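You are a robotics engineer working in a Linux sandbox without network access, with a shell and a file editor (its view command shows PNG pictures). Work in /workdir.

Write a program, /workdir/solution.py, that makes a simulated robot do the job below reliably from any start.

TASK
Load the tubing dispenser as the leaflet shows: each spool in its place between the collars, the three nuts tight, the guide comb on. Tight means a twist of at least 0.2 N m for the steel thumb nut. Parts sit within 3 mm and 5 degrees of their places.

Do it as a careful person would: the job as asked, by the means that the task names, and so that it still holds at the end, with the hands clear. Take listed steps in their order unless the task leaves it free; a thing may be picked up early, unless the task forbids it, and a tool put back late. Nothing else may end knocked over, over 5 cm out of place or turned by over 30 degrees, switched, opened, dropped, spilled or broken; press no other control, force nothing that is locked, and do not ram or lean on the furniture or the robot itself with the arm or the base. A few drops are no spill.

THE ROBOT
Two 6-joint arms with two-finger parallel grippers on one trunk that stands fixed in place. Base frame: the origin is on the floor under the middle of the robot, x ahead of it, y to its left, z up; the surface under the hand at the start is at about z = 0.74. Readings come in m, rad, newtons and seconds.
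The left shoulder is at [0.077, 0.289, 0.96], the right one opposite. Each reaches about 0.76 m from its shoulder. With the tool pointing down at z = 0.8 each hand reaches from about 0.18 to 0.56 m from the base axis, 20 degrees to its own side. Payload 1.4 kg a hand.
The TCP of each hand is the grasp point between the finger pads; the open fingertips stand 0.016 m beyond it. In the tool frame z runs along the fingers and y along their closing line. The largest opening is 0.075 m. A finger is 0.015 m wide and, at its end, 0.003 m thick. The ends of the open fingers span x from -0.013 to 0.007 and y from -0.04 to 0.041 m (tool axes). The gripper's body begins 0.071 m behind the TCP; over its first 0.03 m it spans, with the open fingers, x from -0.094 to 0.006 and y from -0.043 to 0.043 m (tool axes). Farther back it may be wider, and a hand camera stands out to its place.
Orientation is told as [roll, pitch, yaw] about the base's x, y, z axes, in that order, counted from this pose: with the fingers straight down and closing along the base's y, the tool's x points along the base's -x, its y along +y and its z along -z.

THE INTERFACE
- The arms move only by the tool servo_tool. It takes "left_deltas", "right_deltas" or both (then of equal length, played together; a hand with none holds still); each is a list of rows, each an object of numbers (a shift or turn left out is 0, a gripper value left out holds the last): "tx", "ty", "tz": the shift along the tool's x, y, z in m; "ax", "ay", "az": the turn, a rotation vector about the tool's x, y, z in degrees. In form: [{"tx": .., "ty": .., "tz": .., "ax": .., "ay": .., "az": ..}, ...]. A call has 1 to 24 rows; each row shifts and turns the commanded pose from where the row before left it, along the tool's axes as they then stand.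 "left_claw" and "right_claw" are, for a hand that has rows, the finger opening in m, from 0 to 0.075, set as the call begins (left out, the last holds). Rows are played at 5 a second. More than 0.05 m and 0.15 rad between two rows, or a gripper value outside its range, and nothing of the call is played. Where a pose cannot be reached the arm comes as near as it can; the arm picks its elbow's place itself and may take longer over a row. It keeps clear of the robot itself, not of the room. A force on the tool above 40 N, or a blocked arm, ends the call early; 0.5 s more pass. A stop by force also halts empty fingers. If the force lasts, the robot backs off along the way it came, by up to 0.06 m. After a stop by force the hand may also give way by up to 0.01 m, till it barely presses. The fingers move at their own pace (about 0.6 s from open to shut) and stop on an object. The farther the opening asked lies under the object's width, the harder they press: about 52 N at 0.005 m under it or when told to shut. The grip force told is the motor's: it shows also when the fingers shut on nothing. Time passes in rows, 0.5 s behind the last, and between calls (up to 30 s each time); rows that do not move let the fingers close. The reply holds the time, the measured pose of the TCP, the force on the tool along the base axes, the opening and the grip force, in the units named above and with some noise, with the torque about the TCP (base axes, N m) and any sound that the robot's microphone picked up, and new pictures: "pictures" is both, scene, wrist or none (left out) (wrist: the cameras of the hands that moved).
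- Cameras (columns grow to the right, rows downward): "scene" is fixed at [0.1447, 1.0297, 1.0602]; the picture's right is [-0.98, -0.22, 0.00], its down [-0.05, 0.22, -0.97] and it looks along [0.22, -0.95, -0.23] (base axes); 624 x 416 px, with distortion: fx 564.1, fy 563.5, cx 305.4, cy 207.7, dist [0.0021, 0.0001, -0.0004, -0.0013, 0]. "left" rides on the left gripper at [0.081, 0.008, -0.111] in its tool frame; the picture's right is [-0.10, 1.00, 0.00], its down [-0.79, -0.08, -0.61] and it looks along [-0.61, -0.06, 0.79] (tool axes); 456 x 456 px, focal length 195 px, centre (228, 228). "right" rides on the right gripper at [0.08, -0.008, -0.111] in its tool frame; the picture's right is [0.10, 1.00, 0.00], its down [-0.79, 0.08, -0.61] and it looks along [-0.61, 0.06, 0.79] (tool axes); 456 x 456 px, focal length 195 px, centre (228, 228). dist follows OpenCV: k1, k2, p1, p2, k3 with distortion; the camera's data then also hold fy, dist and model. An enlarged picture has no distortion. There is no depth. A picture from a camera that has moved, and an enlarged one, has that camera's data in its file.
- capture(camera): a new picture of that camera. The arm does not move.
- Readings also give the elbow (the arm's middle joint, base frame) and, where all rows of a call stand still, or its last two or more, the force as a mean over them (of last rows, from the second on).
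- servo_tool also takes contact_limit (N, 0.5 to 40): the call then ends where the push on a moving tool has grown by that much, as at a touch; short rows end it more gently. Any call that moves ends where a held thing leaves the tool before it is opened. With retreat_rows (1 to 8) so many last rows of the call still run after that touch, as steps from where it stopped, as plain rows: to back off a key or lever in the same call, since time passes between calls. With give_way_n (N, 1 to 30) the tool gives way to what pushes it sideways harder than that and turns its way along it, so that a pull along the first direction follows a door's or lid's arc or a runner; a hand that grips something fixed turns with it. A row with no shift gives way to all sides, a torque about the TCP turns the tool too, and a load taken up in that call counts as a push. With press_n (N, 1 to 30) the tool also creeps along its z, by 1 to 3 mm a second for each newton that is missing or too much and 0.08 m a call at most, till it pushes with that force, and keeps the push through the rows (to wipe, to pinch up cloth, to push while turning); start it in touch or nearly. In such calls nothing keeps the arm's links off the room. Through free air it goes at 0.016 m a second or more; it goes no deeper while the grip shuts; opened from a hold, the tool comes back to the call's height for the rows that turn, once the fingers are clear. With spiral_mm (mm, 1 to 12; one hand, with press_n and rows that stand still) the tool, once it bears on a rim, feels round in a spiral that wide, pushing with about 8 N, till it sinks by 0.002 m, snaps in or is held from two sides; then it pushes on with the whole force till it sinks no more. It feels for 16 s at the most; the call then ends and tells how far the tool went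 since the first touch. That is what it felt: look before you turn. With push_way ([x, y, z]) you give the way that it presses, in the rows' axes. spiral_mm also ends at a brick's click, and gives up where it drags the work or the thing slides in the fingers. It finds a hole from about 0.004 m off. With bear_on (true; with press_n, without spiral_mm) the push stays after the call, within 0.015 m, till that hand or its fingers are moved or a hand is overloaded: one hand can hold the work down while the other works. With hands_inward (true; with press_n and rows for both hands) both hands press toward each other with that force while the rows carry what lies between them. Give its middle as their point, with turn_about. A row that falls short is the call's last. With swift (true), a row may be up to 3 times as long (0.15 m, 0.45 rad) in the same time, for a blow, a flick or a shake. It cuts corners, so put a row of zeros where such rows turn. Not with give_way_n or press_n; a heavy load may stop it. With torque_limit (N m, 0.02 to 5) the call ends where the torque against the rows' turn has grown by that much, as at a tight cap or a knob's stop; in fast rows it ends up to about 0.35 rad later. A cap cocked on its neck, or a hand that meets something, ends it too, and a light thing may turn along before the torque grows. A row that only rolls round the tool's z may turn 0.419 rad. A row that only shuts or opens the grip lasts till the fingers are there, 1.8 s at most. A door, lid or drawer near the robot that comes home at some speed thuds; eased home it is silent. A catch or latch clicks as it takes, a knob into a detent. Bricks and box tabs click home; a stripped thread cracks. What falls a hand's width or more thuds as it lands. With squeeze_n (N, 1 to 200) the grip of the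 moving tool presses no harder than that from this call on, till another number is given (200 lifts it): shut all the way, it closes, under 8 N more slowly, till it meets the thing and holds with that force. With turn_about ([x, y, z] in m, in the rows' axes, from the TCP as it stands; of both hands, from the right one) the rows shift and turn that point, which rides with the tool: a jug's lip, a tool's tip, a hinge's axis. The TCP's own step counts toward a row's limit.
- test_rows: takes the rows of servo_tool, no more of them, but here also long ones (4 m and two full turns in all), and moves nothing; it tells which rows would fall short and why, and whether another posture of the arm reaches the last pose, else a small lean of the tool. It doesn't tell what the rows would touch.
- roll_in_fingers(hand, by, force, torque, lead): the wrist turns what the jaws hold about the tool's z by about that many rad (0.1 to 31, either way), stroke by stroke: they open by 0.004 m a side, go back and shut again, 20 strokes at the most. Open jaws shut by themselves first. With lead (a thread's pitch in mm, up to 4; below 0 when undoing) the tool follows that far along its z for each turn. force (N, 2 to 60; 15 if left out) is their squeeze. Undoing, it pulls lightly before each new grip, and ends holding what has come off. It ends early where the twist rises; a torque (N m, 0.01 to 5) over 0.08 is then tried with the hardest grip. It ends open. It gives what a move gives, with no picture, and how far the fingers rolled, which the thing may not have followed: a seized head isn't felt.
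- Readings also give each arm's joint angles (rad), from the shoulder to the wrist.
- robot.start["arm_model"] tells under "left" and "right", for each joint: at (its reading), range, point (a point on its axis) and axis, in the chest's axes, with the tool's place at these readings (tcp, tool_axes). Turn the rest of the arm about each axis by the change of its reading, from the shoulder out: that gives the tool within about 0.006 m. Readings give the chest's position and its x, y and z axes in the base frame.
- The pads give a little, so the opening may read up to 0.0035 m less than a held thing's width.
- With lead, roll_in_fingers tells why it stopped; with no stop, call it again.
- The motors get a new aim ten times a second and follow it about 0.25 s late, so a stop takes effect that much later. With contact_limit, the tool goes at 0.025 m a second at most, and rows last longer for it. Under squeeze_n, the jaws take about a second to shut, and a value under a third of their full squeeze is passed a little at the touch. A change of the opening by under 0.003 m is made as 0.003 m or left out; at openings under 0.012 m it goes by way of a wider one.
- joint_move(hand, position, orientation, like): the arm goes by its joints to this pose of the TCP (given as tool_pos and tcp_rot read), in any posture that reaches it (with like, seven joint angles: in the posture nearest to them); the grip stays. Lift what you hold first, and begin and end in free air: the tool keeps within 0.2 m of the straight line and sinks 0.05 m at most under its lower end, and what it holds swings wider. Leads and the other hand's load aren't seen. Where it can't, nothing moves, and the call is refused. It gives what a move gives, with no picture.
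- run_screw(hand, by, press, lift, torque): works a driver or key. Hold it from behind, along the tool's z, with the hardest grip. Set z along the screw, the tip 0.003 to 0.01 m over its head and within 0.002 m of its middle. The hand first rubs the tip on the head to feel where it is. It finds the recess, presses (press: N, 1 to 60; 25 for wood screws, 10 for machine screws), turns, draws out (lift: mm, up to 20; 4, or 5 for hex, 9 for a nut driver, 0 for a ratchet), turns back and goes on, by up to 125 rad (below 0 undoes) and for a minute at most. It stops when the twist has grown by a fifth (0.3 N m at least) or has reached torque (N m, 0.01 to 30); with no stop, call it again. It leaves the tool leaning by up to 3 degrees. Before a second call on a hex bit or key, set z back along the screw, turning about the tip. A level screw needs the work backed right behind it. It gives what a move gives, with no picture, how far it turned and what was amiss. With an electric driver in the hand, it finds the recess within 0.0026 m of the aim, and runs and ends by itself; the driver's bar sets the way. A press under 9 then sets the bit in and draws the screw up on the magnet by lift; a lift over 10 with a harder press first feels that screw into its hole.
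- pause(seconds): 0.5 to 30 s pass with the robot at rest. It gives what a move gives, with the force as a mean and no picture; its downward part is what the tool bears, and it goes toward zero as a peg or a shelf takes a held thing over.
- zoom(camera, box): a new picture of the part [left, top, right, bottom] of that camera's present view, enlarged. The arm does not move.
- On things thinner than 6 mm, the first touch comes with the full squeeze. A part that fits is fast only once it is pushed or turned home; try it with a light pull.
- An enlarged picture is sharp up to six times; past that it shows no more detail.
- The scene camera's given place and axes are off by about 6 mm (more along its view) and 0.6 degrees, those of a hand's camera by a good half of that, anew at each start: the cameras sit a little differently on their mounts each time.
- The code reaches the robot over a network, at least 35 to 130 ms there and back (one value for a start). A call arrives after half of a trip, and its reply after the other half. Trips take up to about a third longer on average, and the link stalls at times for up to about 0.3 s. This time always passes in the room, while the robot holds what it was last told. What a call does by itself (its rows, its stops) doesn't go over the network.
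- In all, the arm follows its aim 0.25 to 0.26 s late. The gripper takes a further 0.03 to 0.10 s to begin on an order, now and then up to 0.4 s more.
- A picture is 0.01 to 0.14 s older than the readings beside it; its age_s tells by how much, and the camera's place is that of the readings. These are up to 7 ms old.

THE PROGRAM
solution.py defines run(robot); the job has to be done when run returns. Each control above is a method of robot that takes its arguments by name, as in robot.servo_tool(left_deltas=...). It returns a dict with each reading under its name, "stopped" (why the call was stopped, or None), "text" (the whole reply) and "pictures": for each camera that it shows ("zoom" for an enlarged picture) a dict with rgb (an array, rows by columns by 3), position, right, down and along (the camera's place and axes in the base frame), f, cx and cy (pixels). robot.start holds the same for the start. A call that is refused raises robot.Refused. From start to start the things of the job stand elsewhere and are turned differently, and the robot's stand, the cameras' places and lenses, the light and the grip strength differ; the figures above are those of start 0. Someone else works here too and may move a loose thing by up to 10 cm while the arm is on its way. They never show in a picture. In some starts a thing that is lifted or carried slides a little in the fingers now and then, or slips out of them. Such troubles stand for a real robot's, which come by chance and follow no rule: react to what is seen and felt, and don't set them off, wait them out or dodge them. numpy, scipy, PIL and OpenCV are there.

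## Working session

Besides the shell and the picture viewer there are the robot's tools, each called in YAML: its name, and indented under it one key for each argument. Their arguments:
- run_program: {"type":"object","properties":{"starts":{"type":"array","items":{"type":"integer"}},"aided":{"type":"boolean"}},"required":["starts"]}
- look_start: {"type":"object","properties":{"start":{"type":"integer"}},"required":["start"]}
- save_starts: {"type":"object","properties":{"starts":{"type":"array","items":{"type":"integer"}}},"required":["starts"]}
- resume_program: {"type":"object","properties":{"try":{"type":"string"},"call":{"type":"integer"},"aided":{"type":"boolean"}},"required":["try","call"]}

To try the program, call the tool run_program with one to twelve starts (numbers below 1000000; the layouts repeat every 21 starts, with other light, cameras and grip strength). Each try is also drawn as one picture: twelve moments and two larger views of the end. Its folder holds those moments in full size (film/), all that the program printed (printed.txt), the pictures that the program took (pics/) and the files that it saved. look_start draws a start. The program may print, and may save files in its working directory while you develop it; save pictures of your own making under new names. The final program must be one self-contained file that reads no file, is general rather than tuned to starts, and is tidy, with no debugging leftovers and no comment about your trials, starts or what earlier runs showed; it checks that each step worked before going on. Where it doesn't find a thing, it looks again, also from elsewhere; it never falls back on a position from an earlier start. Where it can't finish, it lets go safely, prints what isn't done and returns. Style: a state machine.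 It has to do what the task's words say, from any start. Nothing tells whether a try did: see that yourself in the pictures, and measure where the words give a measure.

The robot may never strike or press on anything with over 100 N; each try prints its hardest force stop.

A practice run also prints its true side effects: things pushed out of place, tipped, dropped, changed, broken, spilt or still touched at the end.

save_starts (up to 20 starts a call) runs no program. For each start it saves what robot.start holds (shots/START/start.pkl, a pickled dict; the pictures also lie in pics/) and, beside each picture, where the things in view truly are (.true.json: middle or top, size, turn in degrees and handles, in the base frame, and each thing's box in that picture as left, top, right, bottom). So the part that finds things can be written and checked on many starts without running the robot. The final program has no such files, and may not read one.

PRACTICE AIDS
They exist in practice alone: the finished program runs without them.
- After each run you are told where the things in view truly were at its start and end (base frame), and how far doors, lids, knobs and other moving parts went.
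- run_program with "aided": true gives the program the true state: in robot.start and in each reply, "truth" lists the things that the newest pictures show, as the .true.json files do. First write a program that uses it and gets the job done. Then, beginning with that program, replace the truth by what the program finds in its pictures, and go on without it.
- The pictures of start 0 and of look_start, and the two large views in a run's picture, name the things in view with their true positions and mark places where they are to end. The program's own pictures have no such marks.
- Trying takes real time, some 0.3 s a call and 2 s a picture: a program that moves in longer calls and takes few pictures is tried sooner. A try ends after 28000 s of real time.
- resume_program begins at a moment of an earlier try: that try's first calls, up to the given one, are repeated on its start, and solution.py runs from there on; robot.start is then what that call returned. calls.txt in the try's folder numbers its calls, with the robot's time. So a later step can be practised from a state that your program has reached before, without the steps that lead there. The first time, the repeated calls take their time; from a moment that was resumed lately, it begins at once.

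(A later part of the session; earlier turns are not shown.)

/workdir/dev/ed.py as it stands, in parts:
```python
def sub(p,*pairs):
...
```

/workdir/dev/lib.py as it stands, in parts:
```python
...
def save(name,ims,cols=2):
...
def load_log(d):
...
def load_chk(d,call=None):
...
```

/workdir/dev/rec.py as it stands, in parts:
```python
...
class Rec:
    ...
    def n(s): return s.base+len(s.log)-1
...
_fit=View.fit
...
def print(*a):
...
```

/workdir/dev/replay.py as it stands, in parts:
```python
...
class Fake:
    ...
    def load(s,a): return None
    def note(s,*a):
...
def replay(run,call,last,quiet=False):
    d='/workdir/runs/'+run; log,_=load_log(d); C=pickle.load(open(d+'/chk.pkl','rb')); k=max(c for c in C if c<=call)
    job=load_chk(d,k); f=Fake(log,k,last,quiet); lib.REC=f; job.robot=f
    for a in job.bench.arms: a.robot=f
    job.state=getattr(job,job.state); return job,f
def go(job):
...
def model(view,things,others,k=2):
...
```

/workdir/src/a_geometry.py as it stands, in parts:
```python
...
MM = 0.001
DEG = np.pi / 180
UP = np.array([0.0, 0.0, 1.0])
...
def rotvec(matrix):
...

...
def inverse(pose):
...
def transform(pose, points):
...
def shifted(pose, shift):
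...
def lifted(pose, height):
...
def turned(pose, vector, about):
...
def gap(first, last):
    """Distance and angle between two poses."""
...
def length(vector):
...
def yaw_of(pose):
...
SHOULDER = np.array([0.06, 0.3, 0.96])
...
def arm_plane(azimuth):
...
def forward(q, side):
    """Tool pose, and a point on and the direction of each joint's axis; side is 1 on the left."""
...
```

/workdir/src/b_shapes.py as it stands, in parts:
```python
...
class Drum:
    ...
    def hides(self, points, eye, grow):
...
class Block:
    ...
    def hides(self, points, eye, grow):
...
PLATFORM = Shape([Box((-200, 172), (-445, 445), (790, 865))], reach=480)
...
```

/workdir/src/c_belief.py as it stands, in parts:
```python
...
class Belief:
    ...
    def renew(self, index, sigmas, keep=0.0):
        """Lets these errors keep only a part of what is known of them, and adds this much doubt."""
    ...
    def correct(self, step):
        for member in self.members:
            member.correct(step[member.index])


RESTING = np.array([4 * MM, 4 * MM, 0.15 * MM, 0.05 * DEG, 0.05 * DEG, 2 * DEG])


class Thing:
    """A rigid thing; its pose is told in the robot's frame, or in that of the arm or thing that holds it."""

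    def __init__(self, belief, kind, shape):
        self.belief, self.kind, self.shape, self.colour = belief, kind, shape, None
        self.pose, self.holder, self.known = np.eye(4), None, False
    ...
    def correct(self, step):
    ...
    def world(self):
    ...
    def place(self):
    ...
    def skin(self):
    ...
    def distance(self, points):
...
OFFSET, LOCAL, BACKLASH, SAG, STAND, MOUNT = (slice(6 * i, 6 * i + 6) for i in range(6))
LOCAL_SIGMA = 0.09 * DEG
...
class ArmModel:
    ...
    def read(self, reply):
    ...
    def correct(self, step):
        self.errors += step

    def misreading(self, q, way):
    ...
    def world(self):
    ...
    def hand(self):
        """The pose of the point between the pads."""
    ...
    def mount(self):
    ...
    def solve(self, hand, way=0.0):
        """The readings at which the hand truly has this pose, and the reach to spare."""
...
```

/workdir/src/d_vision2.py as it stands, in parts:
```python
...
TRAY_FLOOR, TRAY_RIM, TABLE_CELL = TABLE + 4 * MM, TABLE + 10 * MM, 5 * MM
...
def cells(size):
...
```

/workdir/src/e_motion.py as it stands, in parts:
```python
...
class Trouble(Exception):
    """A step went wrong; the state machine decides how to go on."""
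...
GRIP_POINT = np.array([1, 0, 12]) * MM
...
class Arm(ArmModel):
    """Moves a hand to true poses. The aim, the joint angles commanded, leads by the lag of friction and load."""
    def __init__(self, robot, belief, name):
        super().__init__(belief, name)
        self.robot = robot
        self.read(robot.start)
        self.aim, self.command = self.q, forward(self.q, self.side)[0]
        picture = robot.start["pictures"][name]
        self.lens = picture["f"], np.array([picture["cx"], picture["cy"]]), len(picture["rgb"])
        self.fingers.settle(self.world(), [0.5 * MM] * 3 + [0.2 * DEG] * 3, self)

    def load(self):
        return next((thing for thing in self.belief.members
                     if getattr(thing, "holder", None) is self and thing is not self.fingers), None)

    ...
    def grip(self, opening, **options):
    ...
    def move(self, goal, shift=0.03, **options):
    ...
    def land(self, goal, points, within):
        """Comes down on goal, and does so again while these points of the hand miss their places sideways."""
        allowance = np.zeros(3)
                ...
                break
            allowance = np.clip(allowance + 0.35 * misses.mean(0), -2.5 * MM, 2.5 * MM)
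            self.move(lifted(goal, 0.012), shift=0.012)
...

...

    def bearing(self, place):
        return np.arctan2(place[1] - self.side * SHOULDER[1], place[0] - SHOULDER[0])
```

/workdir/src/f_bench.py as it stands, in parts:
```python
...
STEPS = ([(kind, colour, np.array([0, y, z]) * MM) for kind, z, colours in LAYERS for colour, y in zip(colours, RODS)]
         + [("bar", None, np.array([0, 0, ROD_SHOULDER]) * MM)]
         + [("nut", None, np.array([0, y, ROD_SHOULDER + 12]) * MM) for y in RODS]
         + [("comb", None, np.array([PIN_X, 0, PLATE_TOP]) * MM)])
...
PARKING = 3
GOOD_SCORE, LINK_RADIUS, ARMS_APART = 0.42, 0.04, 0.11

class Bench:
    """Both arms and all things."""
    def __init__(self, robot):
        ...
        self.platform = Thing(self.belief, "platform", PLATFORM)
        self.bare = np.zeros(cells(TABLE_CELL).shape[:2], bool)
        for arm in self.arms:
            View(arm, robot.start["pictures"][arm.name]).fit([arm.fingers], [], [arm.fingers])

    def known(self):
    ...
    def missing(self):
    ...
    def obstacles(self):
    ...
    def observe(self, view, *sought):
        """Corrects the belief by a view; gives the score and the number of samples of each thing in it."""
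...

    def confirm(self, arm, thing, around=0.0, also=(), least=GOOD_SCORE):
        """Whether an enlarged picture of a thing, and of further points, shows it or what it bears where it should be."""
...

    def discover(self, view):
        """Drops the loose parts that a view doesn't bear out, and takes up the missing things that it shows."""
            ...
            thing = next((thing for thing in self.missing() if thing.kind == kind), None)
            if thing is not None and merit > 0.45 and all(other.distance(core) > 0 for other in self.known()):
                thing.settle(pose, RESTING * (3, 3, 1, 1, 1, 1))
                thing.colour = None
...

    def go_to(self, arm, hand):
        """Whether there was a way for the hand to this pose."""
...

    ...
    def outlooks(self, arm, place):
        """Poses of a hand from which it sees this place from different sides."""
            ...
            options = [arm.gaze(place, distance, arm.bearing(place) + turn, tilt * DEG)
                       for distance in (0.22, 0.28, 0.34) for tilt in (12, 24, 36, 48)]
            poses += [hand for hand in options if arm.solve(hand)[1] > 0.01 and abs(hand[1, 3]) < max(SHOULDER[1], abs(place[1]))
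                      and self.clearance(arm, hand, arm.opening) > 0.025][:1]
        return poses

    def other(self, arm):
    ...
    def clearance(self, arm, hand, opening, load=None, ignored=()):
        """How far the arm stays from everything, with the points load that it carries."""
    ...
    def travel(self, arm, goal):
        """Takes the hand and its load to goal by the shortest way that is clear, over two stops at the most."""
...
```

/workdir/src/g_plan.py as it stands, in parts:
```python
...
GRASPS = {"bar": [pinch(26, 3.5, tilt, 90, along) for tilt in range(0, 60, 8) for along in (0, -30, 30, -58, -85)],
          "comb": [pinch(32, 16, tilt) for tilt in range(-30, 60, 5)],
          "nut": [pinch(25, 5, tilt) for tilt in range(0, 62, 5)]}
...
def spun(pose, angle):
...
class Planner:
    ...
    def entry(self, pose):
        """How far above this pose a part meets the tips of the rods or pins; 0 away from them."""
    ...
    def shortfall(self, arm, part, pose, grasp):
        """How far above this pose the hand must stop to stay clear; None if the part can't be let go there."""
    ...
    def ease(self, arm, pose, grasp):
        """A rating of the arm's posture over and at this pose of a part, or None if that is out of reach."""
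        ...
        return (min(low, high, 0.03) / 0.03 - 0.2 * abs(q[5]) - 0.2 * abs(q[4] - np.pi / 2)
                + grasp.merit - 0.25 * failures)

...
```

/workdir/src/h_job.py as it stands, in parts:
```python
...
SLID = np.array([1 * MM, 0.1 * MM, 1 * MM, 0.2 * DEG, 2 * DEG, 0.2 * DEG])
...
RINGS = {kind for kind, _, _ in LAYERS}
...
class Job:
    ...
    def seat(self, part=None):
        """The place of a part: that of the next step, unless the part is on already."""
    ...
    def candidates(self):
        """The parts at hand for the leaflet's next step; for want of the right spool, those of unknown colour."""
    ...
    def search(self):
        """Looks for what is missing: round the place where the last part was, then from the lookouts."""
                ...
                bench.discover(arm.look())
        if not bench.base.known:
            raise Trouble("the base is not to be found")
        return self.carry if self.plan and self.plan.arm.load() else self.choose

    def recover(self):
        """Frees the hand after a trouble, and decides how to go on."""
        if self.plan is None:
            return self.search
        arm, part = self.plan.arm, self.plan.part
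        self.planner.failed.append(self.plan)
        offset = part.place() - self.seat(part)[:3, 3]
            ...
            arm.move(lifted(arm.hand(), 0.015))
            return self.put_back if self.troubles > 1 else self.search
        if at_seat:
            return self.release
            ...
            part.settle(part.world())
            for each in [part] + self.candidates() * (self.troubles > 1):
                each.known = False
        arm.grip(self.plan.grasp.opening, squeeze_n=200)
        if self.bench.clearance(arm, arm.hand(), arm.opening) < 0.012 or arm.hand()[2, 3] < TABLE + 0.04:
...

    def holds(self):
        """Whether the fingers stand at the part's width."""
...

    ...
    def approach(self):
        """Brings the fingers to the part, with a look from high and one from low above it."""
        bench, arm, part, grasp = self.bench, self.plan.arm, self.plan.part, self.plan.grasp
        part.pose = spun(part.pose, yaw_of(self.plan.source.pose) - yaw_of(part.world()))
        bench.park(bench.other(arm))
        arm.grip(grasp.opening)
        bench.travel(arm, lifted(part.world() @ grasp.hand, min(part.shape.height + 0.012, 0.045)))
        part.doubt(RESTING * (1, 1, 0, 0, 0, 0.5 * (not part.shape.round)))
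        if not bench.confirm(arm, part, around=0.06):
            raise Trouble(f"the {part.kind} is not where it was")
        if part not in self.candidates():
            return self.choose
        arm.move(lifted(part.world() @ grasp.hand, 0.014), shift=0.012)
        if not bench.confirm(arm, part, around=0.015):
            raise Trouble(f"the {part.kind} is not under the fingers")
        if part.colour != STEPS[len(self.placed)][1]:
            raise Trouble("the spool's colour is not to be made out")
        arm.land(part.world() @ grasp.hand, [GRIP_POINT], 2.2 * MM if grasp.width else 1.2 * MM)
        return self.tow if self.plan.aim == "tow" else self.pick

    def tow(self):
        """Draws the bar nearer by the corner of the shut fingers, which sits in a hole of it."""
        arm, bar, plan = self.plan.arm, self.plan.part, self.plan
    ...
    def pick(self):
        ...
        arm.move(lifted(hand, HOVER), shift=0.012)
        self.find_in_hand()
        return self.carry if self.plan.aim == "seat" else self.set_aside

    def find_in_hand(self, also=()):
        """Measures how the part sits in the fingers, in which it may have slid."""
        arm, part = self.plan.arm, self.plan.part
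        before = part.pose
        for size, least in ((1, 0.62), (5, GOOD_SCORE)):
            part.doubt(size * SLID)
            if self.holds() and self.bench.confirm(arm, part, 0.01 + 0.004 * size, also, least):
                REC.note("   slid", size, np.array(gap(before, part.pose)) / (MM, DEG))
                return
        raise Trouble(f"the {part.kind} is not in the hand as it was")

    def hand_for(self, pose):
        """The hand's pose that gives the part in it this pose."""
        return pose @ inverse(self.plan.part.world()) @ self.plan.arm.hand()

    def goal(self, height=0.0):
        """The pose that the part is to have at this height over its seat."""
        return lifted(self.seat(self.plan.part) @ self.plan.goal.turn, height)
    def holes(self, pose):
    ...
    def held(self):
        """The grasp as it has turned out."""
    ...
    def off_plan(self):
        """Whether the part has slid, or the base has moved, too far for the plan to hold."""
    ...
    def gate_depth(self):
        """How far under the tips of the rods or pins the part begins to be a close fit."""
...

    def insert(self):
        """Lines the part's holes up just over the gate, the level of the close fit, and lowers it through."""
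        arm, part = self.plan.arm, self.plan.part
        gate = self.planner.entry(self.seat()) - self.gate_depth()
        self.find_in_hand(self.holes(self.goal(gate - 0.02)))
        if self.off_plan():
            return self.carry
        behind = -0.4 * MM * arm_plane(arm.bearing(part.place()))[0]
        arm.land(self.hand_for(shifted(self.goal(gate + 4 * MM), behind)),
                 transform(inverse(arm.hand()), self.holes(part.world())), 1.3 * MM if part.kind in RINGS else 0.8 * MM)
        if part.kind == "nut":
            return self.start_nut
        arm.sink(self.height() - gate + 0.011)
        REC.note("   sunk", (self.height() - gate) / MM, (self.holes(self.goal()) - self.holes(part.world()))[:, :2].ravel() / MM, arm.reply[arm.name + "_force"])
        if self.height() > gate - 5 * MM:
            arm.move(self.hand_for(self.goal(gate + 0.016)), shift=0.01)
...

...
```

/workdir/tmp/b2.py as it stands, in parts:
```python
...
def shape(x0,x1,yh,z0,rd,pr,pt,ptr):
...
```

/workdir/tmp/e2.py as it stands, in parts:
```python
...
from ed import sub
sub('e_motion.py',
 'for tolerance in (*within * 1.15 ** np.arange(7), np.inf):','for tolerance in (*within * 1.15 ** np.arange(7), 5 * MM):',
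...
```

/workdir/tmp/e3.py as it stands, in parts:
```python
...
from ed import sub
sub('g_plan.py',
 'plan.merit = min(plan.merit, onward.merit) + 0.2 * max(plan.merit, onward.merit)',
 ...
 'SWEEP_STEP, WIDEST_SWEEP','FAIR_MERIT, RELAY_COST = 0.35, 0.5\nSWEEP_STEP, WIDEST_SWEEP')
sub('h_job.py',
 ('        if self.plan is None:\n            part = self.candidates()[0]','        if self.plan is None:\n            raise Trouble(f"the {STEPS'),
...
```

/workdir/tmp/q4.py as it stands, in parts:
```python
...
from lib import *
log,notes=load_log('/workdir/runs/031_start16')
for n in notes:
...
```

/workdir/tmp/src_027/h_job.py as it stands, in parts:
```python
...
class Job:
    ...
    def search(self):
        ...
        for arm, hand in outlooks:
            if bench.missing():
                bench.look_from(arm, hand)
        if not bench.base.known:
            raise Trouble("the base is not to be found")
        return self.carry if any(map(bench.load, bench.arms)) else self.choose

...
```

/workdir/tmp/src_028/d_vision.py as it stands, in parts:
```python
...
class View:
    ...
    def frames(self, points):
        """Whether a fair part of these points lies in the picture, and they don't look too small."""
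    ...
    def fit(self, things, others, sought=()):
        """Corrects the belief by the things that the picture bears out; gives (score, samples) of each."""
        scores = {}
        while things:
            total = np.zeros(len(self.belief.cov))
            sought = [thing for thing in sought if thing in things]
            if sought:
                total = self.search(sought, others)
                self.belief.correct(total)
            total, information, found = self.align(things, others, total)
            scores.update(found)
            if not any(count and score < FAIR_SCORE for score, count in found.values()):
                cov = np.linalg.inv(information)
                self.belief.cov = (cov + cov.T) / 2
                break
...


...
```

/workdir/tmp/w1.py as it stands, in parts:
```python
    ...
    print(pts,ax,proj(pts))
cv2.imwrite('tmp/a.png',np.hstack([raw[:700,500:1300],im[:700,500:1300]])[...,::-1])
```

```bash
cd /workdir; cat > tmp/q5.py <<'E'
import sys; sys.path.insert(0,'/workdir/dev')
from lib import *
for run in ('031_start16','031_start4','031_start15'):
    log,notes=load_log('/workdir/runs/'+run)
    stops=[(i,r['stopped']) for i,(n,kw,r) in enumerate(log) if isinstance(r,dict) and r.get('stopped')]
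    for k,(i0,s) in enumerate(stops):
        i1=stops[k+1][0] if k+1<len(stops) else 9999
        stopped='left' if 'left hand' in s else 'right'; idle='left' if stopped=='right' else 'right'; side=1 if idle=='left' else -1
        last=[n for n in notes if n[1]==idle and n[0]<i0][-1]
        W=forward(last[3],side)[0]@inverse(forward(last[4],side)[0])
        sel=[n for n in notes if n[1]==idle and i1>n[0]>i0][:60]
        if not sel: continue
        P=[forward(n[2],side)[0] for n in sel]; Q=[forward(n[3],side)[0] for n in sel]
        print(run,i0,len(sel),'seen',np.mean([q[:3,3]-p[:3,3] for p,q in zip(P,Q)],0)*1000,np.mean([rotvec(q@inverse(p)) for p,q in zip(P,Q)],0)*1000,'if reset',np.mean([(W@p)[:3,3]-p[:3,3] for p in P],0)*1000,rotvec(W)*1000)
E
python3 tmp/q5.py; grep -c land runs/031_start{4,15,16}/notes.txt; grep -A12 "approach 19" runs/031_start4/notes.txt | cut -c1-120
```

```text
031_start16 654 60 seen [ 6.16 -0.75  0.36] [ -3.11 -10.26   1.89] if reset [ 7.46  0.79 -0.99] [ 2.08 -8.99  0.88]
031_start4 584 37 seen [ 1.34  1.24 -2.26] [ 3.71 -1.63  4.29] if reset [ 5.9   2.37 -3.82] [11.53 -8.13 -0.84]
031_start15 525 3 seen [-0.69 -0.41 -0.47] [ 4.36  2.6  -0.51] if reset [ 4.43 -1.53 -4.02] [-6.16 -1.5  -1.75]
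031_start15 535 59 seen [ 2.64 -2.65  0.97] [-9.31 -4.48 -1.15] if reset [ 2.26 -2.74  0.96] [-8.47 -3.23 -7.59]
runs/031_start4/notes.txt:68
runs/031_start15/notes.txt:61
runs/031_start16/notes.txt:106
[626] == approach 19 comb right tilt 5 merit 0.47 aside [ 34. -16.] lean 0 0.00
[626]    way (0, 1) 0.02
[628]    way (0, 1) 0.02
[630]    fit comb 0.84/290 | 
[632]    fit comb 0.83/283 | 
[633]    land [ 4.  -2.5] high [1.5]
[635]    land [ 2.  -1.3] high [-0.]
[635] == pick 19
[638]    fit comb 0.88/262 | 
[638]    slid 1 [0.5 1.1]
[638] == set_aside 19
[638]    way (0, 7, 1) 0.02
[641]    fit comb 0.91/262 | 
--
[645] == approach 19 comb left tilt 40 merit 0.82 seat  lean 0 0.00
[645]    way (0, 18, 1) 0.02
[647]    way (0, 25, 1) 0.02
[649]    fit comb 0.96/245 | 
[651]    fit comb 0.94/231 | space 0.17/6
[652]    land [-2.1 -1.5] high [-2.8]
[654]    land [-1.4 -1. ] high [-2.8]
[654] == pick 19
[657]    fit comb 0.94/223 | 
[657]    slid 1 [0.7 0.4]
[657] == carry 19
[657]    way (0, 13, 28, 1) 0.01
[660]    fit base 0.59/160 brass collar 0.00/0 brass collar 0.96/11 brass collar 0.00/0 spool 0.63/62 spool 0.32/28 spoo
```

```bash
cd /workdir; cat > tmp/q5.py <<'E'
import sys; sys.path.insert(0,'/workdir/dev')
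from lib import *
for run in ('031_start16','031_start4','031_start15'):
    log,notes=load_log('/workdir/runs/'+run)
    stops=[(i,r['stopped']) for i,(n,kw,r) in enumerate(log) if isinstance(r,dict) and r.get('stopped')]
    for k,(i0,s) in enumerate(stops):
        i1=stops[k+1][0] if k+1<len(stops) else 9999
        stopped='left' if 'left hand' in s else 'right'; idle='left' if stopped=='right' else 'right'; side=1 if idle=='left' else -1
        last=[n for n in notes if n[1]==idle and n[0]<i0][-1]
        q=np.delete(log[i0][2][idle+'_joint angles'],2); print('creep',(q-last[3])*1000,'aim-q',(last[4]-last[3])*1000)
        W=forward(q,side)[0]@inverse(forward(last[4],side)[0])
        sel=[n for n in notes if n[1]==idle and i1>n[0]>i0][:60]
        if not sel: continue
        P=[forward(n[2],side)[0] for n in sel]; Q=[forward(n[3],side)[0] for n in sel]
        print(run,i0,len(sel),'seen',np.mean([q[:3,3]-p[:3,3] for p,q in zip(P,Q)],0)*1000,np.mean([rotvec(q@inverse(p)) for p,q in zip(P,Q)],0)*1000,'if reset',np.mean([(W@p)[:3,3]-p[:3,3] for p in P],0)*1000,rotvec(W)*1000)
E
python3 tmp/q5.py
```

```text
creep [ 1.45  0.54  1.17 -1.53  2.4   1.9 ] aim-q [ -1.   -13.19   2.38  19.89  -1.99  -1.63]
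031_start16 654 60 seen [ 6.16 -0.75  0.36] [ -3.11 -10.26   1.89] if reset [ 7.73  1.3  -2.08] [ 4.19 -8.72  1.64]
creep [ -6.83 -10.11   9.59   6.76  -5.13  -4.97] aim-q [ -4.62 -11.89   7.    14.14 -10.74  -3.6 ]
031_start4 584 37 seen [ 1.34  1.24 -2.26] [ 3.71 -1.63  4.29] if reset [ 1.58  2.34 -2.68] [ 5.9  -2.43  0.92]
creep [ -2.33 -11.16   8.97   7.15  -6.05  -4.25] aim-q [ -0.11 -12.38   5.3    8.66  -6.28  -1.32]
031_start15 525 3 seen [-0.69 -0.41 -0.47] [ 4.36  2.6  -0.51] if reset [-0.99 -0.62 -1.65] [-0.42  3.38  0.68]
creep [-0.87  0.48  0.4  -2.2  -1.33 -0.18] aim-q [-3.51 -9.7   6.36  5.59  9.07  3.33]
031_start15 535 59 seen [ 2.64 -2.65  0.97] [-9.31 -4.48 -1.15] if reset [ 2.86 -2.73  1.02] [-9.64 -4.67 -7.01]
```

```bash
cd /workdir; show(){ awk -v a=$2 -v b=$3 '{n=substr($1,2)+0; if(n>=a&&n<=b)print}' runs/$1/notes.txt | sed -E 's/[a-z ]+ 0\.00\/0//g' | cut -c1-210; }; show 031_start16 376 432 | grep -v way; cat > tmp/q2.py <<'E'
import sys; sys.path.insert(0,'/workdir/dev')
from replay import *
d='/workdir/runs/031_start16'
C=pickle.load(open(d+'/chk.pkl','rb'))
for k in C:
    if 270<k<450:
        j=load_chk(d,k); b=j.bench.base.world(); print(k,C[k][:2],b[:3,3]*1000,'%.2f'%(yaw_of(b)/DEG))
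job,f=replay('031_start16',398,400)
ims=[]; _fit=lib.Bench.fit
def fit(self,view,things,sought):
    a=model(view,things,self.obstacles(),2); r=_fit(self,view,things,sought)
    ims.extend([a,model(view,things,self.obstacles(),2)])
    return r
lib.Bench.fit=fit; go(job); save('tmp/a.png',ims,2)
E
python3 tmp/q2.py
```

```text
[376]    fit  | 
[378]    fit base 0.54/143 | 
[380]    fit base 0.56/268 | 
[383]    fit base 0.69/106 | spool 0.38/194
[385]    fit  | 
[387]    fit base 0.64/149 | spool 0.38/59
[389]    fit base 0.54/281 | spool 0.36/239
[389] == approach 15 bar left tilt 48 merit -0.94 seat  lean 6 -38.25
[392]    fit bar 0.72/184 | base 0.26/136 brass 0.08/3 space 0.36/18 space 0.38/16 spool 0.40/92 nut 0.00/7
[394]    fit bar 0.88/184 | 
[395]    land [ 0.9 -0.1] high [0.9]
[395] == pick 15
[398]    fit bar 0.84/151 | 
[398]    slid 1 [0.6 0.3]
[398] == carry 15
[400]    fit base 0.40/61 spool 0.45/92 spool 0.43/169 spool 0.45/64 white collar 0.27/96 white collar 0.38/24 white collar 0.57/14 | comb 0.32/142
[400] PRINT Step 16: the base is not where it was.
[400] == recover 15
[401] == search 15
[403]    fit bar 0.28/151 | nut 0.23/61 nut 0.28/63 nut 0.39/61
[405]    fit bar 0.24/151 | 
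[407]    fit bar 0.29/151 | 
[410] | 
[412]    fit  | 
[412]    fit base 0.68/268 | 
[412] == carry 15
[415]    fit base 0.63/84 spool 0.50/68 spool 0.73/156 white collar 0.75/96 | bar 0.23/151
[415] == insert 15
[416]    fit bar 0.77/151 | 
[416]    slid 1 [0.5 0.7]
[417]    land [ 1.2 -2.   1.7 -2. ] high [-1.4 -0.3]
[419]    land [ 2.3 -0.9  3.3 -0.9] high [-1.9 -0.9]
[421]    land [0.8 1.6 1.  1.6] high [-3.5 -3.5]
[423]    land [ 1.3 -0.7  1.6 -0.7] high [-3.3 -2.8]
[425]    land [-0.2 -0.8  0.6 -0.8] high [0.5 2.1]
[426]    sunk -17.87 [-1.9  1.5 -1.5  1.5] [4.2, -0.8, 2.5]
[427]    low 0.00 1.78 [5.9, -3.2, -0.2]
[427] == release 15
[429] == check 15
[430]    fit bar 0.74/139 | nut 0.39/63
[430] == choose 16
[430] == approach 16 nut right tilt 50 merit 0.51 seat  lean 0 0.00
279 ('approach', 13) [588.13  25.72 740.34] 0.30
282 ('recover', 13) [588.12  25.76 740.34] 0.30
285 ('approach', 13) [588.42  25.04 740.34] 0.26
294 ('carry', 13) [588.43  25.04 740.33] 0.26
330 ('recover', 13) [589.23  24.15 740.34] 0.37
336 ('approach', 13) [589.05  24.04 740.33] 0.36
345 ('carry', 13) [589.06  24.03 740.33] 0.36
354 ('approach', 14) [588.95  23.95 740.33] 0.31
363 ('carry', 14) [588.89  24.1  740.33] 0.33
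372 ('choose', 15) [588.26  24.82 740.34] 0.46
389 ('approach', 15) [588.    25.17 740.32] 0.46
398 ('carry', 15) [588.03  25.26 740.33] 0.46
400 ('recover', 15) [590.07  22.42 740.34] 0.14
412 ('carry', 15) [588.87  26.05 739.98] 0.61
430 ('approach', 16) [588.87  25.32 740.34] 0.06
440 ('carry', 16) [588.87  25.31 740.34] 0.06
446 ('start_nut', 16) [588.84  25.73 740.37] 0.20
[398]    way (0, 22, 1) 0.018
Step 16: the base is not where it was.
```

View /workdir/tmp/a.png

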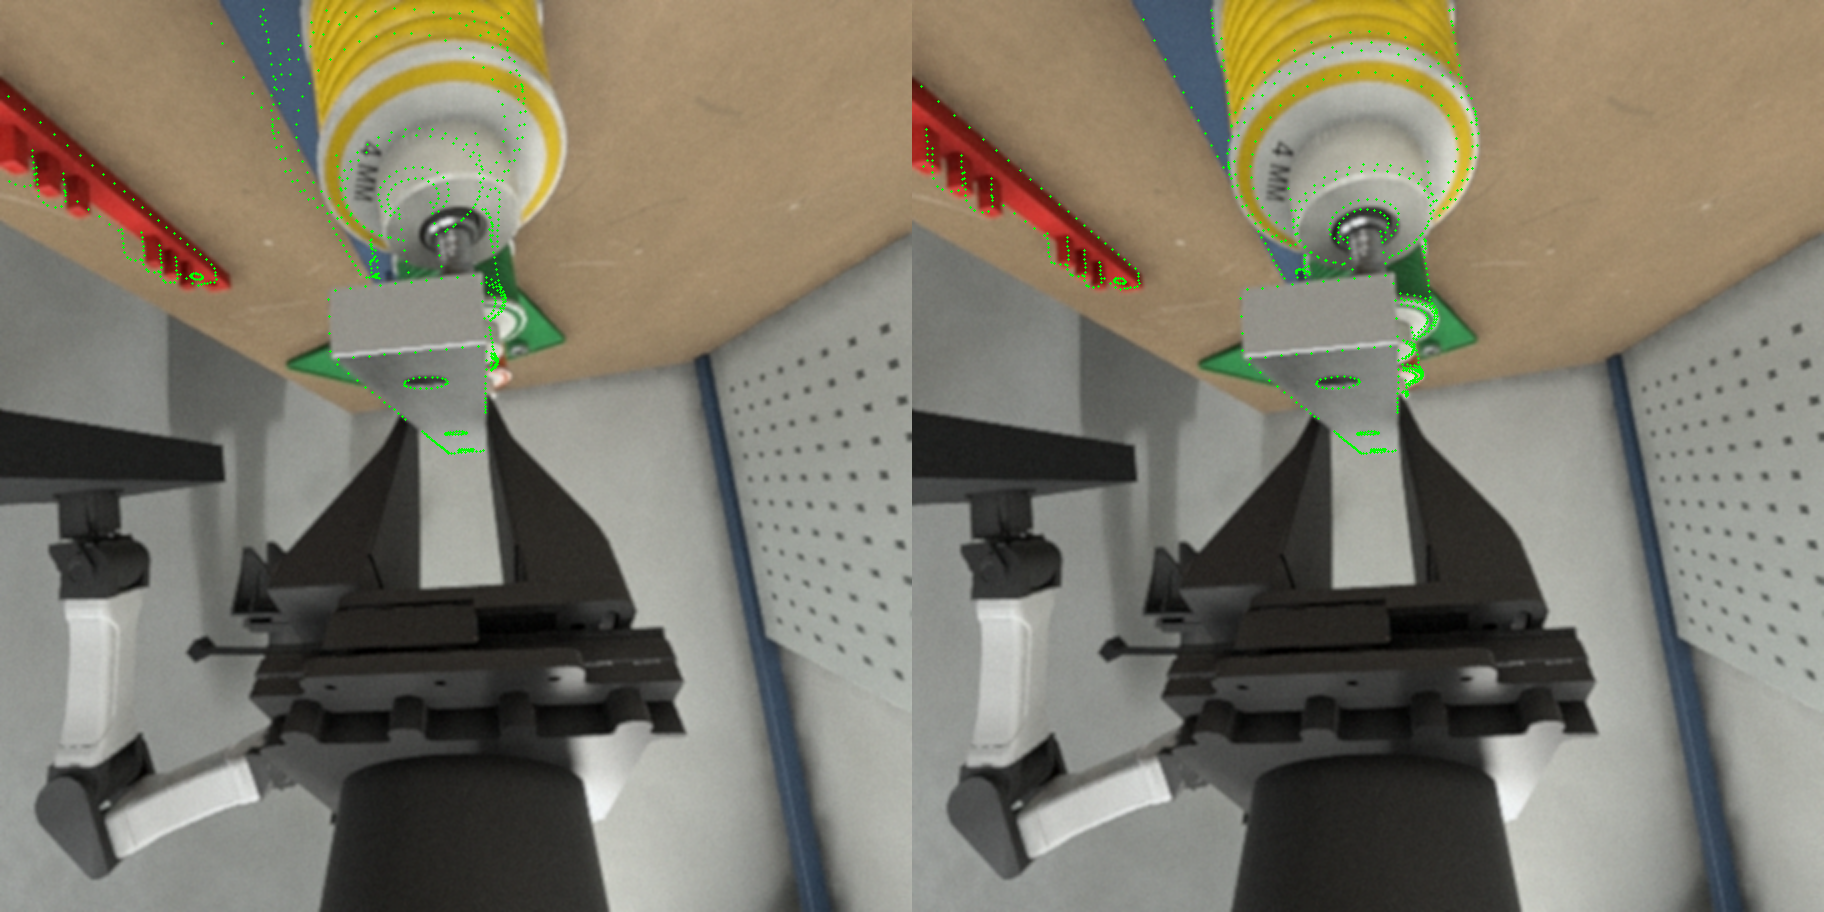

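```bash
cd /workdir; cat > tmp/q6.py <<'E'
import sys; sys.path.insert(0,'/workdir/dev')
from replay import *
import lib
lib.REC=Fake(None,0,0,True)
def shown(arm,hand,pts):
    eye=(hand@inverse(arm.fingers.pose)@arm.mount())[:3,3]
    return 1-PLATFORM.solids[0].hides(pts,eye,np.zeros(len(pts))).mean()
for run in ('031_start0','031_start15','031_start7','031_start4','031_start10'):
    d='/workdir/runs/'+run; C=pickle.load(open(d+'/chk.pkl','rb'))
    ks=[k for k in C if C[k][1]==19 and C[k][0] in('approach','choose')] or [min(C)]
    job=load_chk(d,ks[0]); comb=job.bench.parts[-1]
    print(run,ks[0],comb.known,comb.place()*1000,yaw_of(comb.world())/DEG)
    if not comb.known: continue
    for arm in job.bench.arms:
        for g in GRASPS['comb']:
            for turn in (0,np.pi):
                p=spun(comb.world(),turn); m=job.planner.ease(arm,p,g)
                if m is not None and job.planner.shortfall(arm,comb,p,g) is not None:
                    h=p@g.hand
                    print('  ',arm.name,'yaw %.0f tilt %.0f merit %.2f'%(yaw_of(p)/DEG,np.arctan2(g.hand[0,2],-g.hand[2,2])/DEG,m),'shown',np.array([shown(arm,lifted(h,z),comb.skin()) for z in (0.042,0.014)]),'in hand %.2f'%shown(arm,lifted(h,0.03),comb.skin()+0.03*UP))
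E
python3 tmp/q6.py; grep -h PRINT runs/031_start{0,15}/notes.txt | head -20
```

```text
031_start0 398 True [187.87  96.26 740.08] 2.321608877386496
   right yaw 2 tilt -20 merit 0.47 shown [0.34 0.02] in hand 0.46
   right yaw 2 tilt -15 merit 0.51 shown [0. 0.] in hand 0.02
   right yaw 2 tilt -10 merit 0.54 shown [0. 0.] in hand 0.00
   right yaw 2 tilt -5 merit 0.58 shown [0. 0.] in hand 0.00
   left yaw 2 tilt -20 merit 0.53 shown [0.05 0.  ] in hand 0.20
   left yaw 2 tilt -15 merit 0.56 shown [0. 0.] in hand 0.00
   left yaw 2 tilt -10 merit 0.60 shown [0. 0.] in hand 0.00
   left yaw 2 tilt -5 merit 0.63 shown [0. 0.] in hand 0.00
031_start15 415 True [188.67  11.53 739.97] 3.625017140882501
   right yaw 4 tilt -20 merit 0.50 shown [0.28 0.02] in hand 0.40
   right yaw 4 tilt -15 merit 0.54 shown [0. 0.] in hand 0.02
   right yaw 4 tilt -10 merit 0.57 shown [0. 0.] in hand 0.00
   right yaw 4 tilt -5 merit 0.61 shown [0. 0.] in hand 0.00
   left yaw 4 tilt -25 merit 0.45 shown [0.86 0.75] in hand 0.89
   left yaw 4 tilt -20 merit 0.48 shown [0.23 0.  ] in hand 0.35
   left yaw 4 tilt -15 merit 0.52 shown [0. 0.] in hand 0.01
   left yaw 4 tilt -10 merit 0.55 shown [0. 0.] in hand 0.00
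   left yaw 4 tilt -5 merit 0.59 shown [0. 0.] in hand 0.00
031_start7 19 True [204.2    8.27 740.01] -0.5893865850764182
   right yaw -1 tilt -20 merit 0.51 shown [1. 1.] in hand 1.00
   right yaw -1 tilt -15 merit 0.54 shown [1.   0.68] in hand 1.00
   right yaw -1 tilt -10 merit 0.58 shown [0.36 0.  ] in hand 0.50
   right yaw -1 tilt -5 merit 0.61 shown [0. 0.] in hand 0.00
   left yaw -1 tilt -20 merit 0.51 shown [1. 1.] in hand 1.00
   left yaw -1 tilt -15 merit 0.54 shown [0.96 0.44] in hand 1.00
   left yaw -1 tilt -10 merit 0.57 shown [0.14 0.  ] in hand 0.35
   left yaw -1 tilt -5 merit 0.61 shown [0. 0.] in hand 0.00
031_start4 399 True [284.5   -8.72 740.01] 6.106805007438741
   right yaw 6 tilt -10 merit 0.62 shown [1. 1.] in hand 1.00
   right yaw 6 tilt -5 merit 0.66 shown [1. 1.] in hand 1.00
   right yaw 6 tilt 0 merit 0.69 shown [1. 1.] in hand 1.00
   right yaw 6 tilt 5 merit 0.71 shown [1. 1.] in hand 1.00
   left yaw 6 tilt -10 merit 0.58 shown [1. 1.] in hand 1.00
   left yaw 6 tilt -5 merit 0.62 shown [1. 1.] in hand 1.00
   left yaw -174 tilt -5 merit -0.01 shown [1. 1.] in hand 1.00
   left yaw 6 tilt 0 merit 0.66 shown [1. 1.] in hand 1.00
   left yaw -174 tilt 0 merit -0.17 shown [1. 1.] in hand 1.00
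   left yaw 6 tilt 5 merit 0.67 shown [1. 1.] in hand 1.00
   left yaw -174 tilt 5 merit -0.37 shown [1. 1.] in hand 1.00
031_start10 17 True [233.8   77.75 740.09] -4.74992582523729
   right yaw -5 tilt -25 merit 0.43 shown [1. 1.] in hand 1.00
   right yaw -5 tilt -20 merit 0.47 shown [1. 1.] in hand 1.00
   right yaw -5 tilt -15 merit 0.51 shown [1. 1.] in hand 1.00
   right yaw -5 tilt -10 merit 0.54 shown [1. 1.] in hand 1.00
   right yaw -5 tilt -5 merit 0.58 shown [1. 1.] in hand 1.00
   left yaw -5 tilt -25 merit 0.55 shown [1. 1.] in hand 1.00
   left yaw -5 tilt -20 merit 0.58 shown [1. 1.] in hand 1.00
   left yaw -5 tilt -15 merit 0.62 shown [1. 1.] in hand 1.00
   left yaw -5 tilt -10 merit 0.65 shown [1. 1.] in hand 1.00
   left yaw -5 tilt -5 merit 0.68 shown [1. 1.] in hand 1.00
[608] PRINT Step 20: the comb is not where it was.
[632] PRINT Step 20: the comb is not where it was.
[659] PRINT Step 20: the comb is not where it was.
[689] PRINT Step 20: the comb is not under the fingers.
[714] PRINT Step 20: the comb is not where it was.
[741] PRINT Step 20: the comb is not under the fingers.
[744] PRINT Not done. Not in place: comb. Nuts not tight: 0.
[275] PRINT Step 14: the white collar is not where it was.
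[525] PRINT Step 20: the left arm was stopped in row 19 (left hand): the held thing left the tool; the commanded pose is now the measured one.
[535] PRINT Step 20: the right arm was stopped in row 22 (right hand): the held thing left the tool; the commanded pose is now the measured one.
[648] PRINT Step 20: the comb is not where it was.
[672] PRINT Step 20: the comb is not where it was.
[700] PRINT Step 20: the comb is not under the fingers.
[725] PRINT Step 20: the comb is not where it was.
[755] PRINT Step 20: the comb is not under the fingers.
[779] PRINT Step 20: the comb is not where it was.
[782] PRINT Not done. Not in place: comb. Nuts not tight: 0.
```

```bash
cd /workdir; cat > tmp/q7.py <<'E'
import re,glob,numpy as np
np.set_printoptions(precision=1,suppress=True,linewidth=200)
for f in sorted(glob.glob('/workdir/runs/031*/notes.txt')):
    L=open(f).read().split('\n'); S=[]
    for i,l in enumerate(L):
        m=re.search(r'stroke (\S+) \[(.*)\]',l)
        if m: S.append([float(x) for x in m.group(2).split()])
        if 'held thing left' in l and 'STOPPED' in l: print('   ride-off after',np.array(S[-4:]).tolist())
    if S: S=np.array(S); print(f[14:-10],len(S),'mean',S.mean(0),'sd',S.std(0),'max z',S[:,2].max(),'min z',S[:,2].min())
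E
python3 tmp/q7.py; grep -B8 "STOPPED" runs/031_start16/notes.txt | cut -c1-150
```

```text
031_start0 57 mean [ 0.1 -0.1 -0.5] sd [0.5 0.9 0.8] max z 1.1 min z -3.7
031_start1 58 mean [ 0.2 -0.5 -0.9] sd [0.4 1.  0.8] max z 0.7 min z -4.2
   ride-off after []
   ride-off after [[-0.9, -0.3, -0.6], [-1.3, -0.7, 0.1], [-0.8, -0.2, -0.5], [-0.2, 1.2, 0.3]]
   ride-off after [[-0.9, -0.3, -0.6], [-1.3, -0.7, 0.1], [-0.8, -0.2, -0.5], [-0.2, 1.2, 0.3]]
031_start15 58 mean [-0.3 -0.1 -0.7] sd [1.1 1.5 1.1] max z 2.4 min z -3.3
   ride-off after [[2.3, -0.4, 1.9], [1.7, -0.6, 1.4], [2.4, -0.2, 2.5], [1.2, 0.1, -0.7]]
031_start16 58 mean [ 1.  -0.1 -0.8] sd [1.6 1.7 2.7] max z 8.9 min z -5.7
031_start17 57 mean [-0.1  0.4 -1.2] sd [0.3 0.7 0.9] max z -0.1 min z -4.6
031_start2 58 mean [ 0.1  0.4 -1.4] sd [0.4 0.7 1.8] max z 3.5 min z -7.9
031_start3 57 mean [-0.7 -0.2 -1.2] sd [0.6 0.8 0.8] max z -0.0 min z -3.5
   ride-off after [[0.5, 1.7, -0.9], [0.5, 1.3, -0.8], [0.4, 1.1, -0.3], [-0.3, 0.7, -2.3]]
031_start4 58 mean [ 0.   0.8 -1.4] sd [0.4 0.5 1. ] max z 0.7 min z -5.1
031_start5 57 mean [ 0.4  0.4 -1.7] sd [0.5 1.3 1.7] max z 3.2 min z -6.5
031_start8 58 mean [ 0.3  1.  -0.9] sd [0.4 0.9 1.1] max z 1.4 min z -4.6
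[646]    way (0, 10, 1) 0.02
[648]    way (0, 5, 1) 0.02
[649] == gauge_nut 19
[650]    fit base 0.72/74 brass collar 0.00/0 brass collar 0.00/0 brass collar 0.00/0 spool 0.71/193 spool 0.74/208 spool 0.56/161 spacer 0.50/4 space
[651]    fit nut 0.88/63 | spool 0.38/94
[651]    gauge 6.64
[651] == run_down 19
[653]    land [ 1.1 -0.2] high [0.1]
[654] STOPPED stopped in row 9 (right hand): the held thing left the tool; the commanded pose is now the measured one
```

```bash
cd /workdir; cp -r src tmp/src_031; cat > tmp/e1.py <<'E'
import sys; sys.path.insert(0,'/workdir/dev')
from ed import sub
sub('c_belief.py',
'''            member.correct(step[member.index])

''','''            member.correct(step[member.index])

    def snapshot(self):
        return self.cov.copy(), [dict(vars(member)) for member in self.members]

    def restore(self, snapshot):
        self.cov = snapshot[0].copy()
        for member, state in zip(self.members, snapshot[1]):
            vars(member).update(state)

''',
'''        self.errors += step
''','''        self.errors = self.errors + step

    def doubt(self):
        self.belief.renew(self.index[LOCAL], np.full(6, 3 * LOCAL_SIGMA), keep=1.0)
''')
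sub('d_vision.py',
('''        """Corrects the belief by the things that the picture bears out''','''            total, information, found = self.align'''),
'''        """Corrects the belief by the things that the picture bears out; gives (score, samples) of each.
        A sought thing in the hand tells nothing of the arm's pose, so the rest is then sought as well."""
        scores = {}
        while things:
            total = np.zeros(len(self.belief.cov))
            groups = [[thing for thing in things if thing in sought]]
            if any(thing.holder is self.arm for thing in sought):
                groups.append([thing for thing in things if thing not in sought])
            for group in filter(None, groups):
                step = self.search(group, others)
                self.belief.correct(step)
                total += step
''')
sub('e_motion.py',
'''        self.read(robot.start)
        self.aim, self.command = self.q, forward(self.q, self.side)[0]
''','''        self.begin_at(robot.start)
''',
'''    def load(self):''','''    def begin_at(self, reply):
        """At the start, and after a stop of either arm, the commanded pose is the measured one."""
        self.read(reply)
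        self.aim, self.command = self.q, forward(self.q, self.side)[0]

    def load(self):''',
'''            self.aim, self.command = self.q, forward(self.q, self.side)[0]
            raise Trouble''','''            for member in self.belief.members:
                if isinstance(member, Arm):
                    member.begin_at(self.reply)
            raise Trouble''',
'-2.5 * MM, 2.5 * MM)','-4 * MM, 4 * MM)',
'''    def bearing(self, place):''','''    def sees(self, hand, points):
        """Whether most of these points are in sight from this pose of the hand, past the robot's platform."""
        eye = (hand @ inverse(self.fingers.pose) @ self.mount())[:3, 3]
        return PLATFORM.solids[0].hides(points, eye, np.zeros(len(points))).mean() < 0.3

    def bearing(self, place):''')
sub('f_bench.py',
'GOOD_SCORE, LINK_RADIUS, ARMS_APART = 0.42, 0.04, 0.11','GOOD_SCORE, SURE_SCORE = 0.42, 0.6\nLINK_RADIUS, ARMS_APART, FARTHEST_THING = 0.04, 0.11, 0.72',
'''        self.bare = np.zeros(cells(TABLE_CELL).shape[:2], bool)
''','''        self.bare, self.misleading = np.zeros(cells(TABLE_CELL).shape[:2], bool), []
''',
('    def confirm(self','    def discover(self'),
'''    def rate(self, view, thing):
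        """Corrects the belief by a view; gives how well it shows a thing, or that together with what it bears."""
        group = [thing] + [part for part in self.known() if part.holder is thing]
        found = self.observe(view, *group)
        scores, counts = np.array([found[each] for each in group]).T
        return max(scores[0] * (counts[0] > 15), scores @ counts / counts.sum() if counts.sum() > 100 else 0.0)

    def confirm(self, arm, thing, around=0.0, also=(), least=GOOD_SCORE, guesses=()):
        """Whether an enlarged picture of a thing, and of further points, shows it where it should be or at one
        of the guesses. If the first fit is not sure, the arm's pose is doubted too, and the best fit holds."""
        points = np.vstack([thing.skin(), *also])
        view = arm.look(np.vstack([points + around * offset for offset in (*np.eye(3)[:2], *-np.eye(3)[:2])]))
        before, poses = self.belief.snapshot(), [thing.world(), *guesses]
        fits = [(least, before), (self.rate(view, thing), self.belief.snapshot())]
        if guesses or fits[1][0] < SURE_SCORE:
            for pose in poses:
                self.belief.restore(before)
                thing.pose = thing.pose @ inverse(thing.world()) @ pose
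                arm.doubt()
                fits.append((self.rate(view, thing) - 0.03, self.belief.snapshot()))
        score, after = max(fits, key=lambda fit: fit[0])
        REC.note("   confirm", thing.kind, np.array([fit[0] for fit in fits[1:]]) * 100)
        self.belief.restore(after)
        return score > least

''',
'''            if thing is not None and merit > 0.45 and all(other.distance(core) > 0 for other in self.known()):
''','''            if thing and merit > 0.45 and self.may_be_at(kind, pose) and all(other.distance(core) > 0 for other in self.known()):
''',
'''    def go_to(self, arm, hand):''','''    def may_be_at(self, kind, pose):
        """Whether this pose is within reach, and no such thing has been sought there in vain."""
        return (min(length(pose[:2, 3] - SHOULDER[:2] * (1, arm.side)) for arm in self.arms) < FARTHEST_THING
                and all(gap(pose, there)[0] > 0.02 for each, there in self.misleading if each == kind))

    def go_to(self, arm, hand):''',
'''for tilt in (12, 24, 36, 48)]
            poses += [hand for hand in options if arm.solve(hand)[1] > 0.01 and abs(hand[1, 3]) < max(SHOULDER[1], abs(place[1]))
                      and self.clearance(arm, hand, arm.opening) > 0.025][:1]''',
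'''for tilt in (12, 24, 36, 48, 0, -12, -24)]
            poses += [hand for hand in options if arm.solve(hand)[1] > 0.01 and abs(hand[1, 3]) < max(SHOULDER[1], abs(place[1]))
                      and arm.sees(hand, place[None] - (0.012, 0, 0)) and self.clearance(arm, hand, arm.opening) > 0.025][:1]''')
sub('g_plan.py',
'''                + grasp.merit - 0.25 * failures)''','''                + grasp.merit - 0.25 * failures - 0.15 * (not arm.sees(hands[0], pose[None, :3, 3])))''')
sub('h_job.py',
'''        if not bench.base.known:
            raise Trouble("the base is not to be found")
''','''        if bench.missing():
            bench.misleading.clear()
        if not bench.base.known:
            raise Trouble("the base is not to be found")
''',
'''        if self.plan is None:
            return self.search
        arm, part''','''        if self.plan is None:
            self.forget(self.candidates())
            return self.search
        arm, part''',
'''            return self.put_back if self.troubles > 1 else self.search
''','''            near_source = gap(part.world(), self.plan.source.pose)[0] < 0.07
            return self.put_back if near_source or self.troubles > 1 else self.search
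''',
'''            for each in [part] + self.candidates() * (self.troubles > 1):
                each.known = False
''','''            self.forget([part])
''',
'''    def holds(self):''','''    def forget(self, parts):
        """Has these parts sought anew. After more than one trouble, other places than the first one's come first."""
        if self.troubles > 1 and parts:
            self.bench.misleading.append((parts[0].kind, parts[0].world()))
        for part in parts:
            part.known = False

    def holds(self):''',
('''        """Brings the fingers to the part, with a look''','''        if part.colour != STEPS'''),
'''        """Brings the fingers to the part, with a look from high and one from low above it.
        Where the robot's platform hides it from there, it is measured from an outlook."""
        bench, arm, part, grasp = self.bench, self.plan.arm, self.plan.part, self.plan.grasp
        part.pose = spun(part.pose, yaw_of(self.plan.source.pose) - yaw_of(part.world()))
        high, in_sight = min(part.shape.height + 0.012, 0.045), arm.sees(part.world() @ grasp.hand, part.skin())
        arm.grip(grasp.opening)
        if not any(bench.go_to(arm, hand) for hand in
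                   ([lifted(part.world() @ grasp.hand, high)] if in_sight else bench.outlooks(arm, part.place()))):
            raise Trouble(f"there is no clear way to the {part.kind}")
        part.doubt(RESTING * (1, 1, 0, 0, 0, 0.5 * (not part.shape.round)))
        if not bench.confirm(arm, part, around=0.06):
            raise Trouble(f"the {part.kind} is not where it was")
        if part not in self.candidates():
            return self.choose
        if not in_sight:
            bench.travel(arm, lifted(part.world() @ grasp.hand, high))
            bench.observe(arm.look())
        arm.move(lifted(part.world() @ grasp.hand, 0.014), shift=0.012)
        if in_sight and not bench.confirm(arm, part, around=0.015):
            raise Trouble(f"the {part.kind} is not under the fingers")
''',
'''        self.find_in_hand()
        return self.carry if self.plan.aim''','''        if arm.sees(arm.hand(), part.skin()):
            self.find_in_hand()
        if gap(self.held().hand, grasp.hand)[0] > 0.012:
            raise Trouble(f"the {part.kind} has slid too far in the fingers")
        return self.carry if self.plan.aim''',
('''        before = part.pose
        for size, least''','''    def hand_for'''),
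'''        before = part.pose
        part.doubt(SLID)
        if self.holds() and self.bench.confirm(arm, part, 0.014, also, SURE_SCORE):
            REC.note("   slid", 1, np.array(gap(before, part.pose)) / (MM, DEG))
            return
        part.doubt(3 * SLID)
        pads, closing = transform(arm.hand(), GRIP_POINT), arm.hand()[:3, 1]
        guesses = ([lifted(part.world(), -slide * MM) for slide in range(5, 30, 5)]
                   + [turned(part.world(), closing * angle * DEG, pads) for angle in (-36, -24, -12, 12, 24, 36)])
        if not (self.holds() and self.bench.confirm(arm, part, 0.035, also, 0.5, guesses)):
            raise Trouble(f"the {part.kind} is not in the hand as it was")
        REC.note("   slid", 5, np.array(gap(before, part.pose)) / (MM, DEG))

''',
('''    def insert(self):''','''        if part.kind == "nut":
            return self.start_nut'''),
'''    def insert(self):
        """Lines the part's holes up just over the gate, the level of the close fit, and lowers it through.
        After a try in vain, it is measured and lined up once more from right over the gate."""
        arm, part = self.plan.arm, self.plan.part
        gate = self.planner.entry(self.seat()) - self.gate_depth()
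        behind = -0.4 * MM * arm_plane(arm.bearing(part.place()))[0]
        if self.tries:
            arm.doubt()
        for _ in range(2 if self.tries else 1):
            self.find_in_hand(self.holes(self.goal(gate - 0.02)))
            if self.off_plan():
                return self.carry
            arm.land(self.hand_for(shifted(self.goal(gate + 4 * MM), behind)),
                     transform(inverse(arm.hand()), self.holes(part.world())), 1.3 * MM if part.kind in RINGS else 0.8 * MM)
''')
E
python3 tmp/e1.py; dev/build.sh dev/rec.py dev/x.py
cat > tmp/q2.py <<'E'
import sys; sys.path.insert(0,'/workdir/dev')
from replay import *
ims=[]
for run,c,last,show in (('031_start1',74,83,83),('031_start16',398,400,400),('031_start2',26,35,35),('031_start16',294,305,305),('031_start17',212,216,216)):
    job,f=replay(run,c,last); job.bench.misleading=[]
    _look=lib.Arm.look; V=[]
    def look(self,*a,**k): V.append(_look(self,*a,**k)); return V[-1]
    lib.Arm.look=look; t=time.time()
    try: go(job)
    except AssertionError as e: print('desync',e)
    lib.Arm.look=_look
    print('time',time.time()-t)
    b=job.bench; ims.append(model(V[-1],[t for t in b.known() if V[-1].frames(t.skin())],b.obstacles(),1.3))
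save('tmp/a.png',ims,3)
E
python3 tmp/q2.py
```

```text
1954 solution.py
[73]    way (0, 1) 0.018
[74]    way (0, 1) 0.018
[76]    confirm spool [89.1]
[78]    confirm spool [89.92]
[79]    land [-0.22 -0.05] high [0.91]
[82]    confirm spool [44.9  41.03]
[83]    confirm spool [39.68 36.95 45.5  88.45 88.09 88.11 88.1  39.19 38.97 35.95 42.9  52.63 43.51]
[83]    slid 5 [22.86  0.87]
Step 4: the spool has slid too far in the fingers.
time 5.750334739685059
[398]    way (0, 22, 1) 0.018
[400]    confirm base [40.4  68.67]
time 2.131216049194336
[26]    way (0, 18, 1) 0.018
[28]    confirm base [78.32]
[29]    confirm brass collar [81.93]
[29]    slid 1 [0.14 0.15]
[30]    land [-0.84  1.23] high [0.47]
[32]    land [ 0.17 -1.12] high [1.44]
[33]    sunk -2.778990445073029 [-1.26 -0.85] [-1.0, -1.6, 5.6]
[35]    confirm brass collar [83.7]
[35]    slid 1 [0.1  0.05]
time 1.5385255813598633
[294]    way (0, 34, 1) 0.018
[296]    confirm base [72.01]
[297]    confirm white collar [69.45]
[297]    slid 1 [0.23 0.25]
[298]    land [ 0.74 -1.14] high [-0.06]
[300]    land [-1.44 -1.67] high [2.67]
[302]    land [-1.34  0.24] high [0.04]
[303]    sunk -1.4986879925982277 [-1.89  0.06] [-1.7, -0.6, 4.8]
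[305]    confirm white collar [75.12]
[305]    slid 1 [0.2  0.22]
time 1.8797199726104736
[207]    way (0, 10, 1) 0.018
[209]    confirm spool [45.84 54.84]
[211]    confirm spool [59.74 78.85]
[212]    land [-7.18  0.22] high [-1.61]
[214]    land [-7.54  2.31] high [29.44]
Step 11: the left hand does not get to its goal.
desync (215, 'zoom', 'servo_tool')
time 1.103334665298462
```

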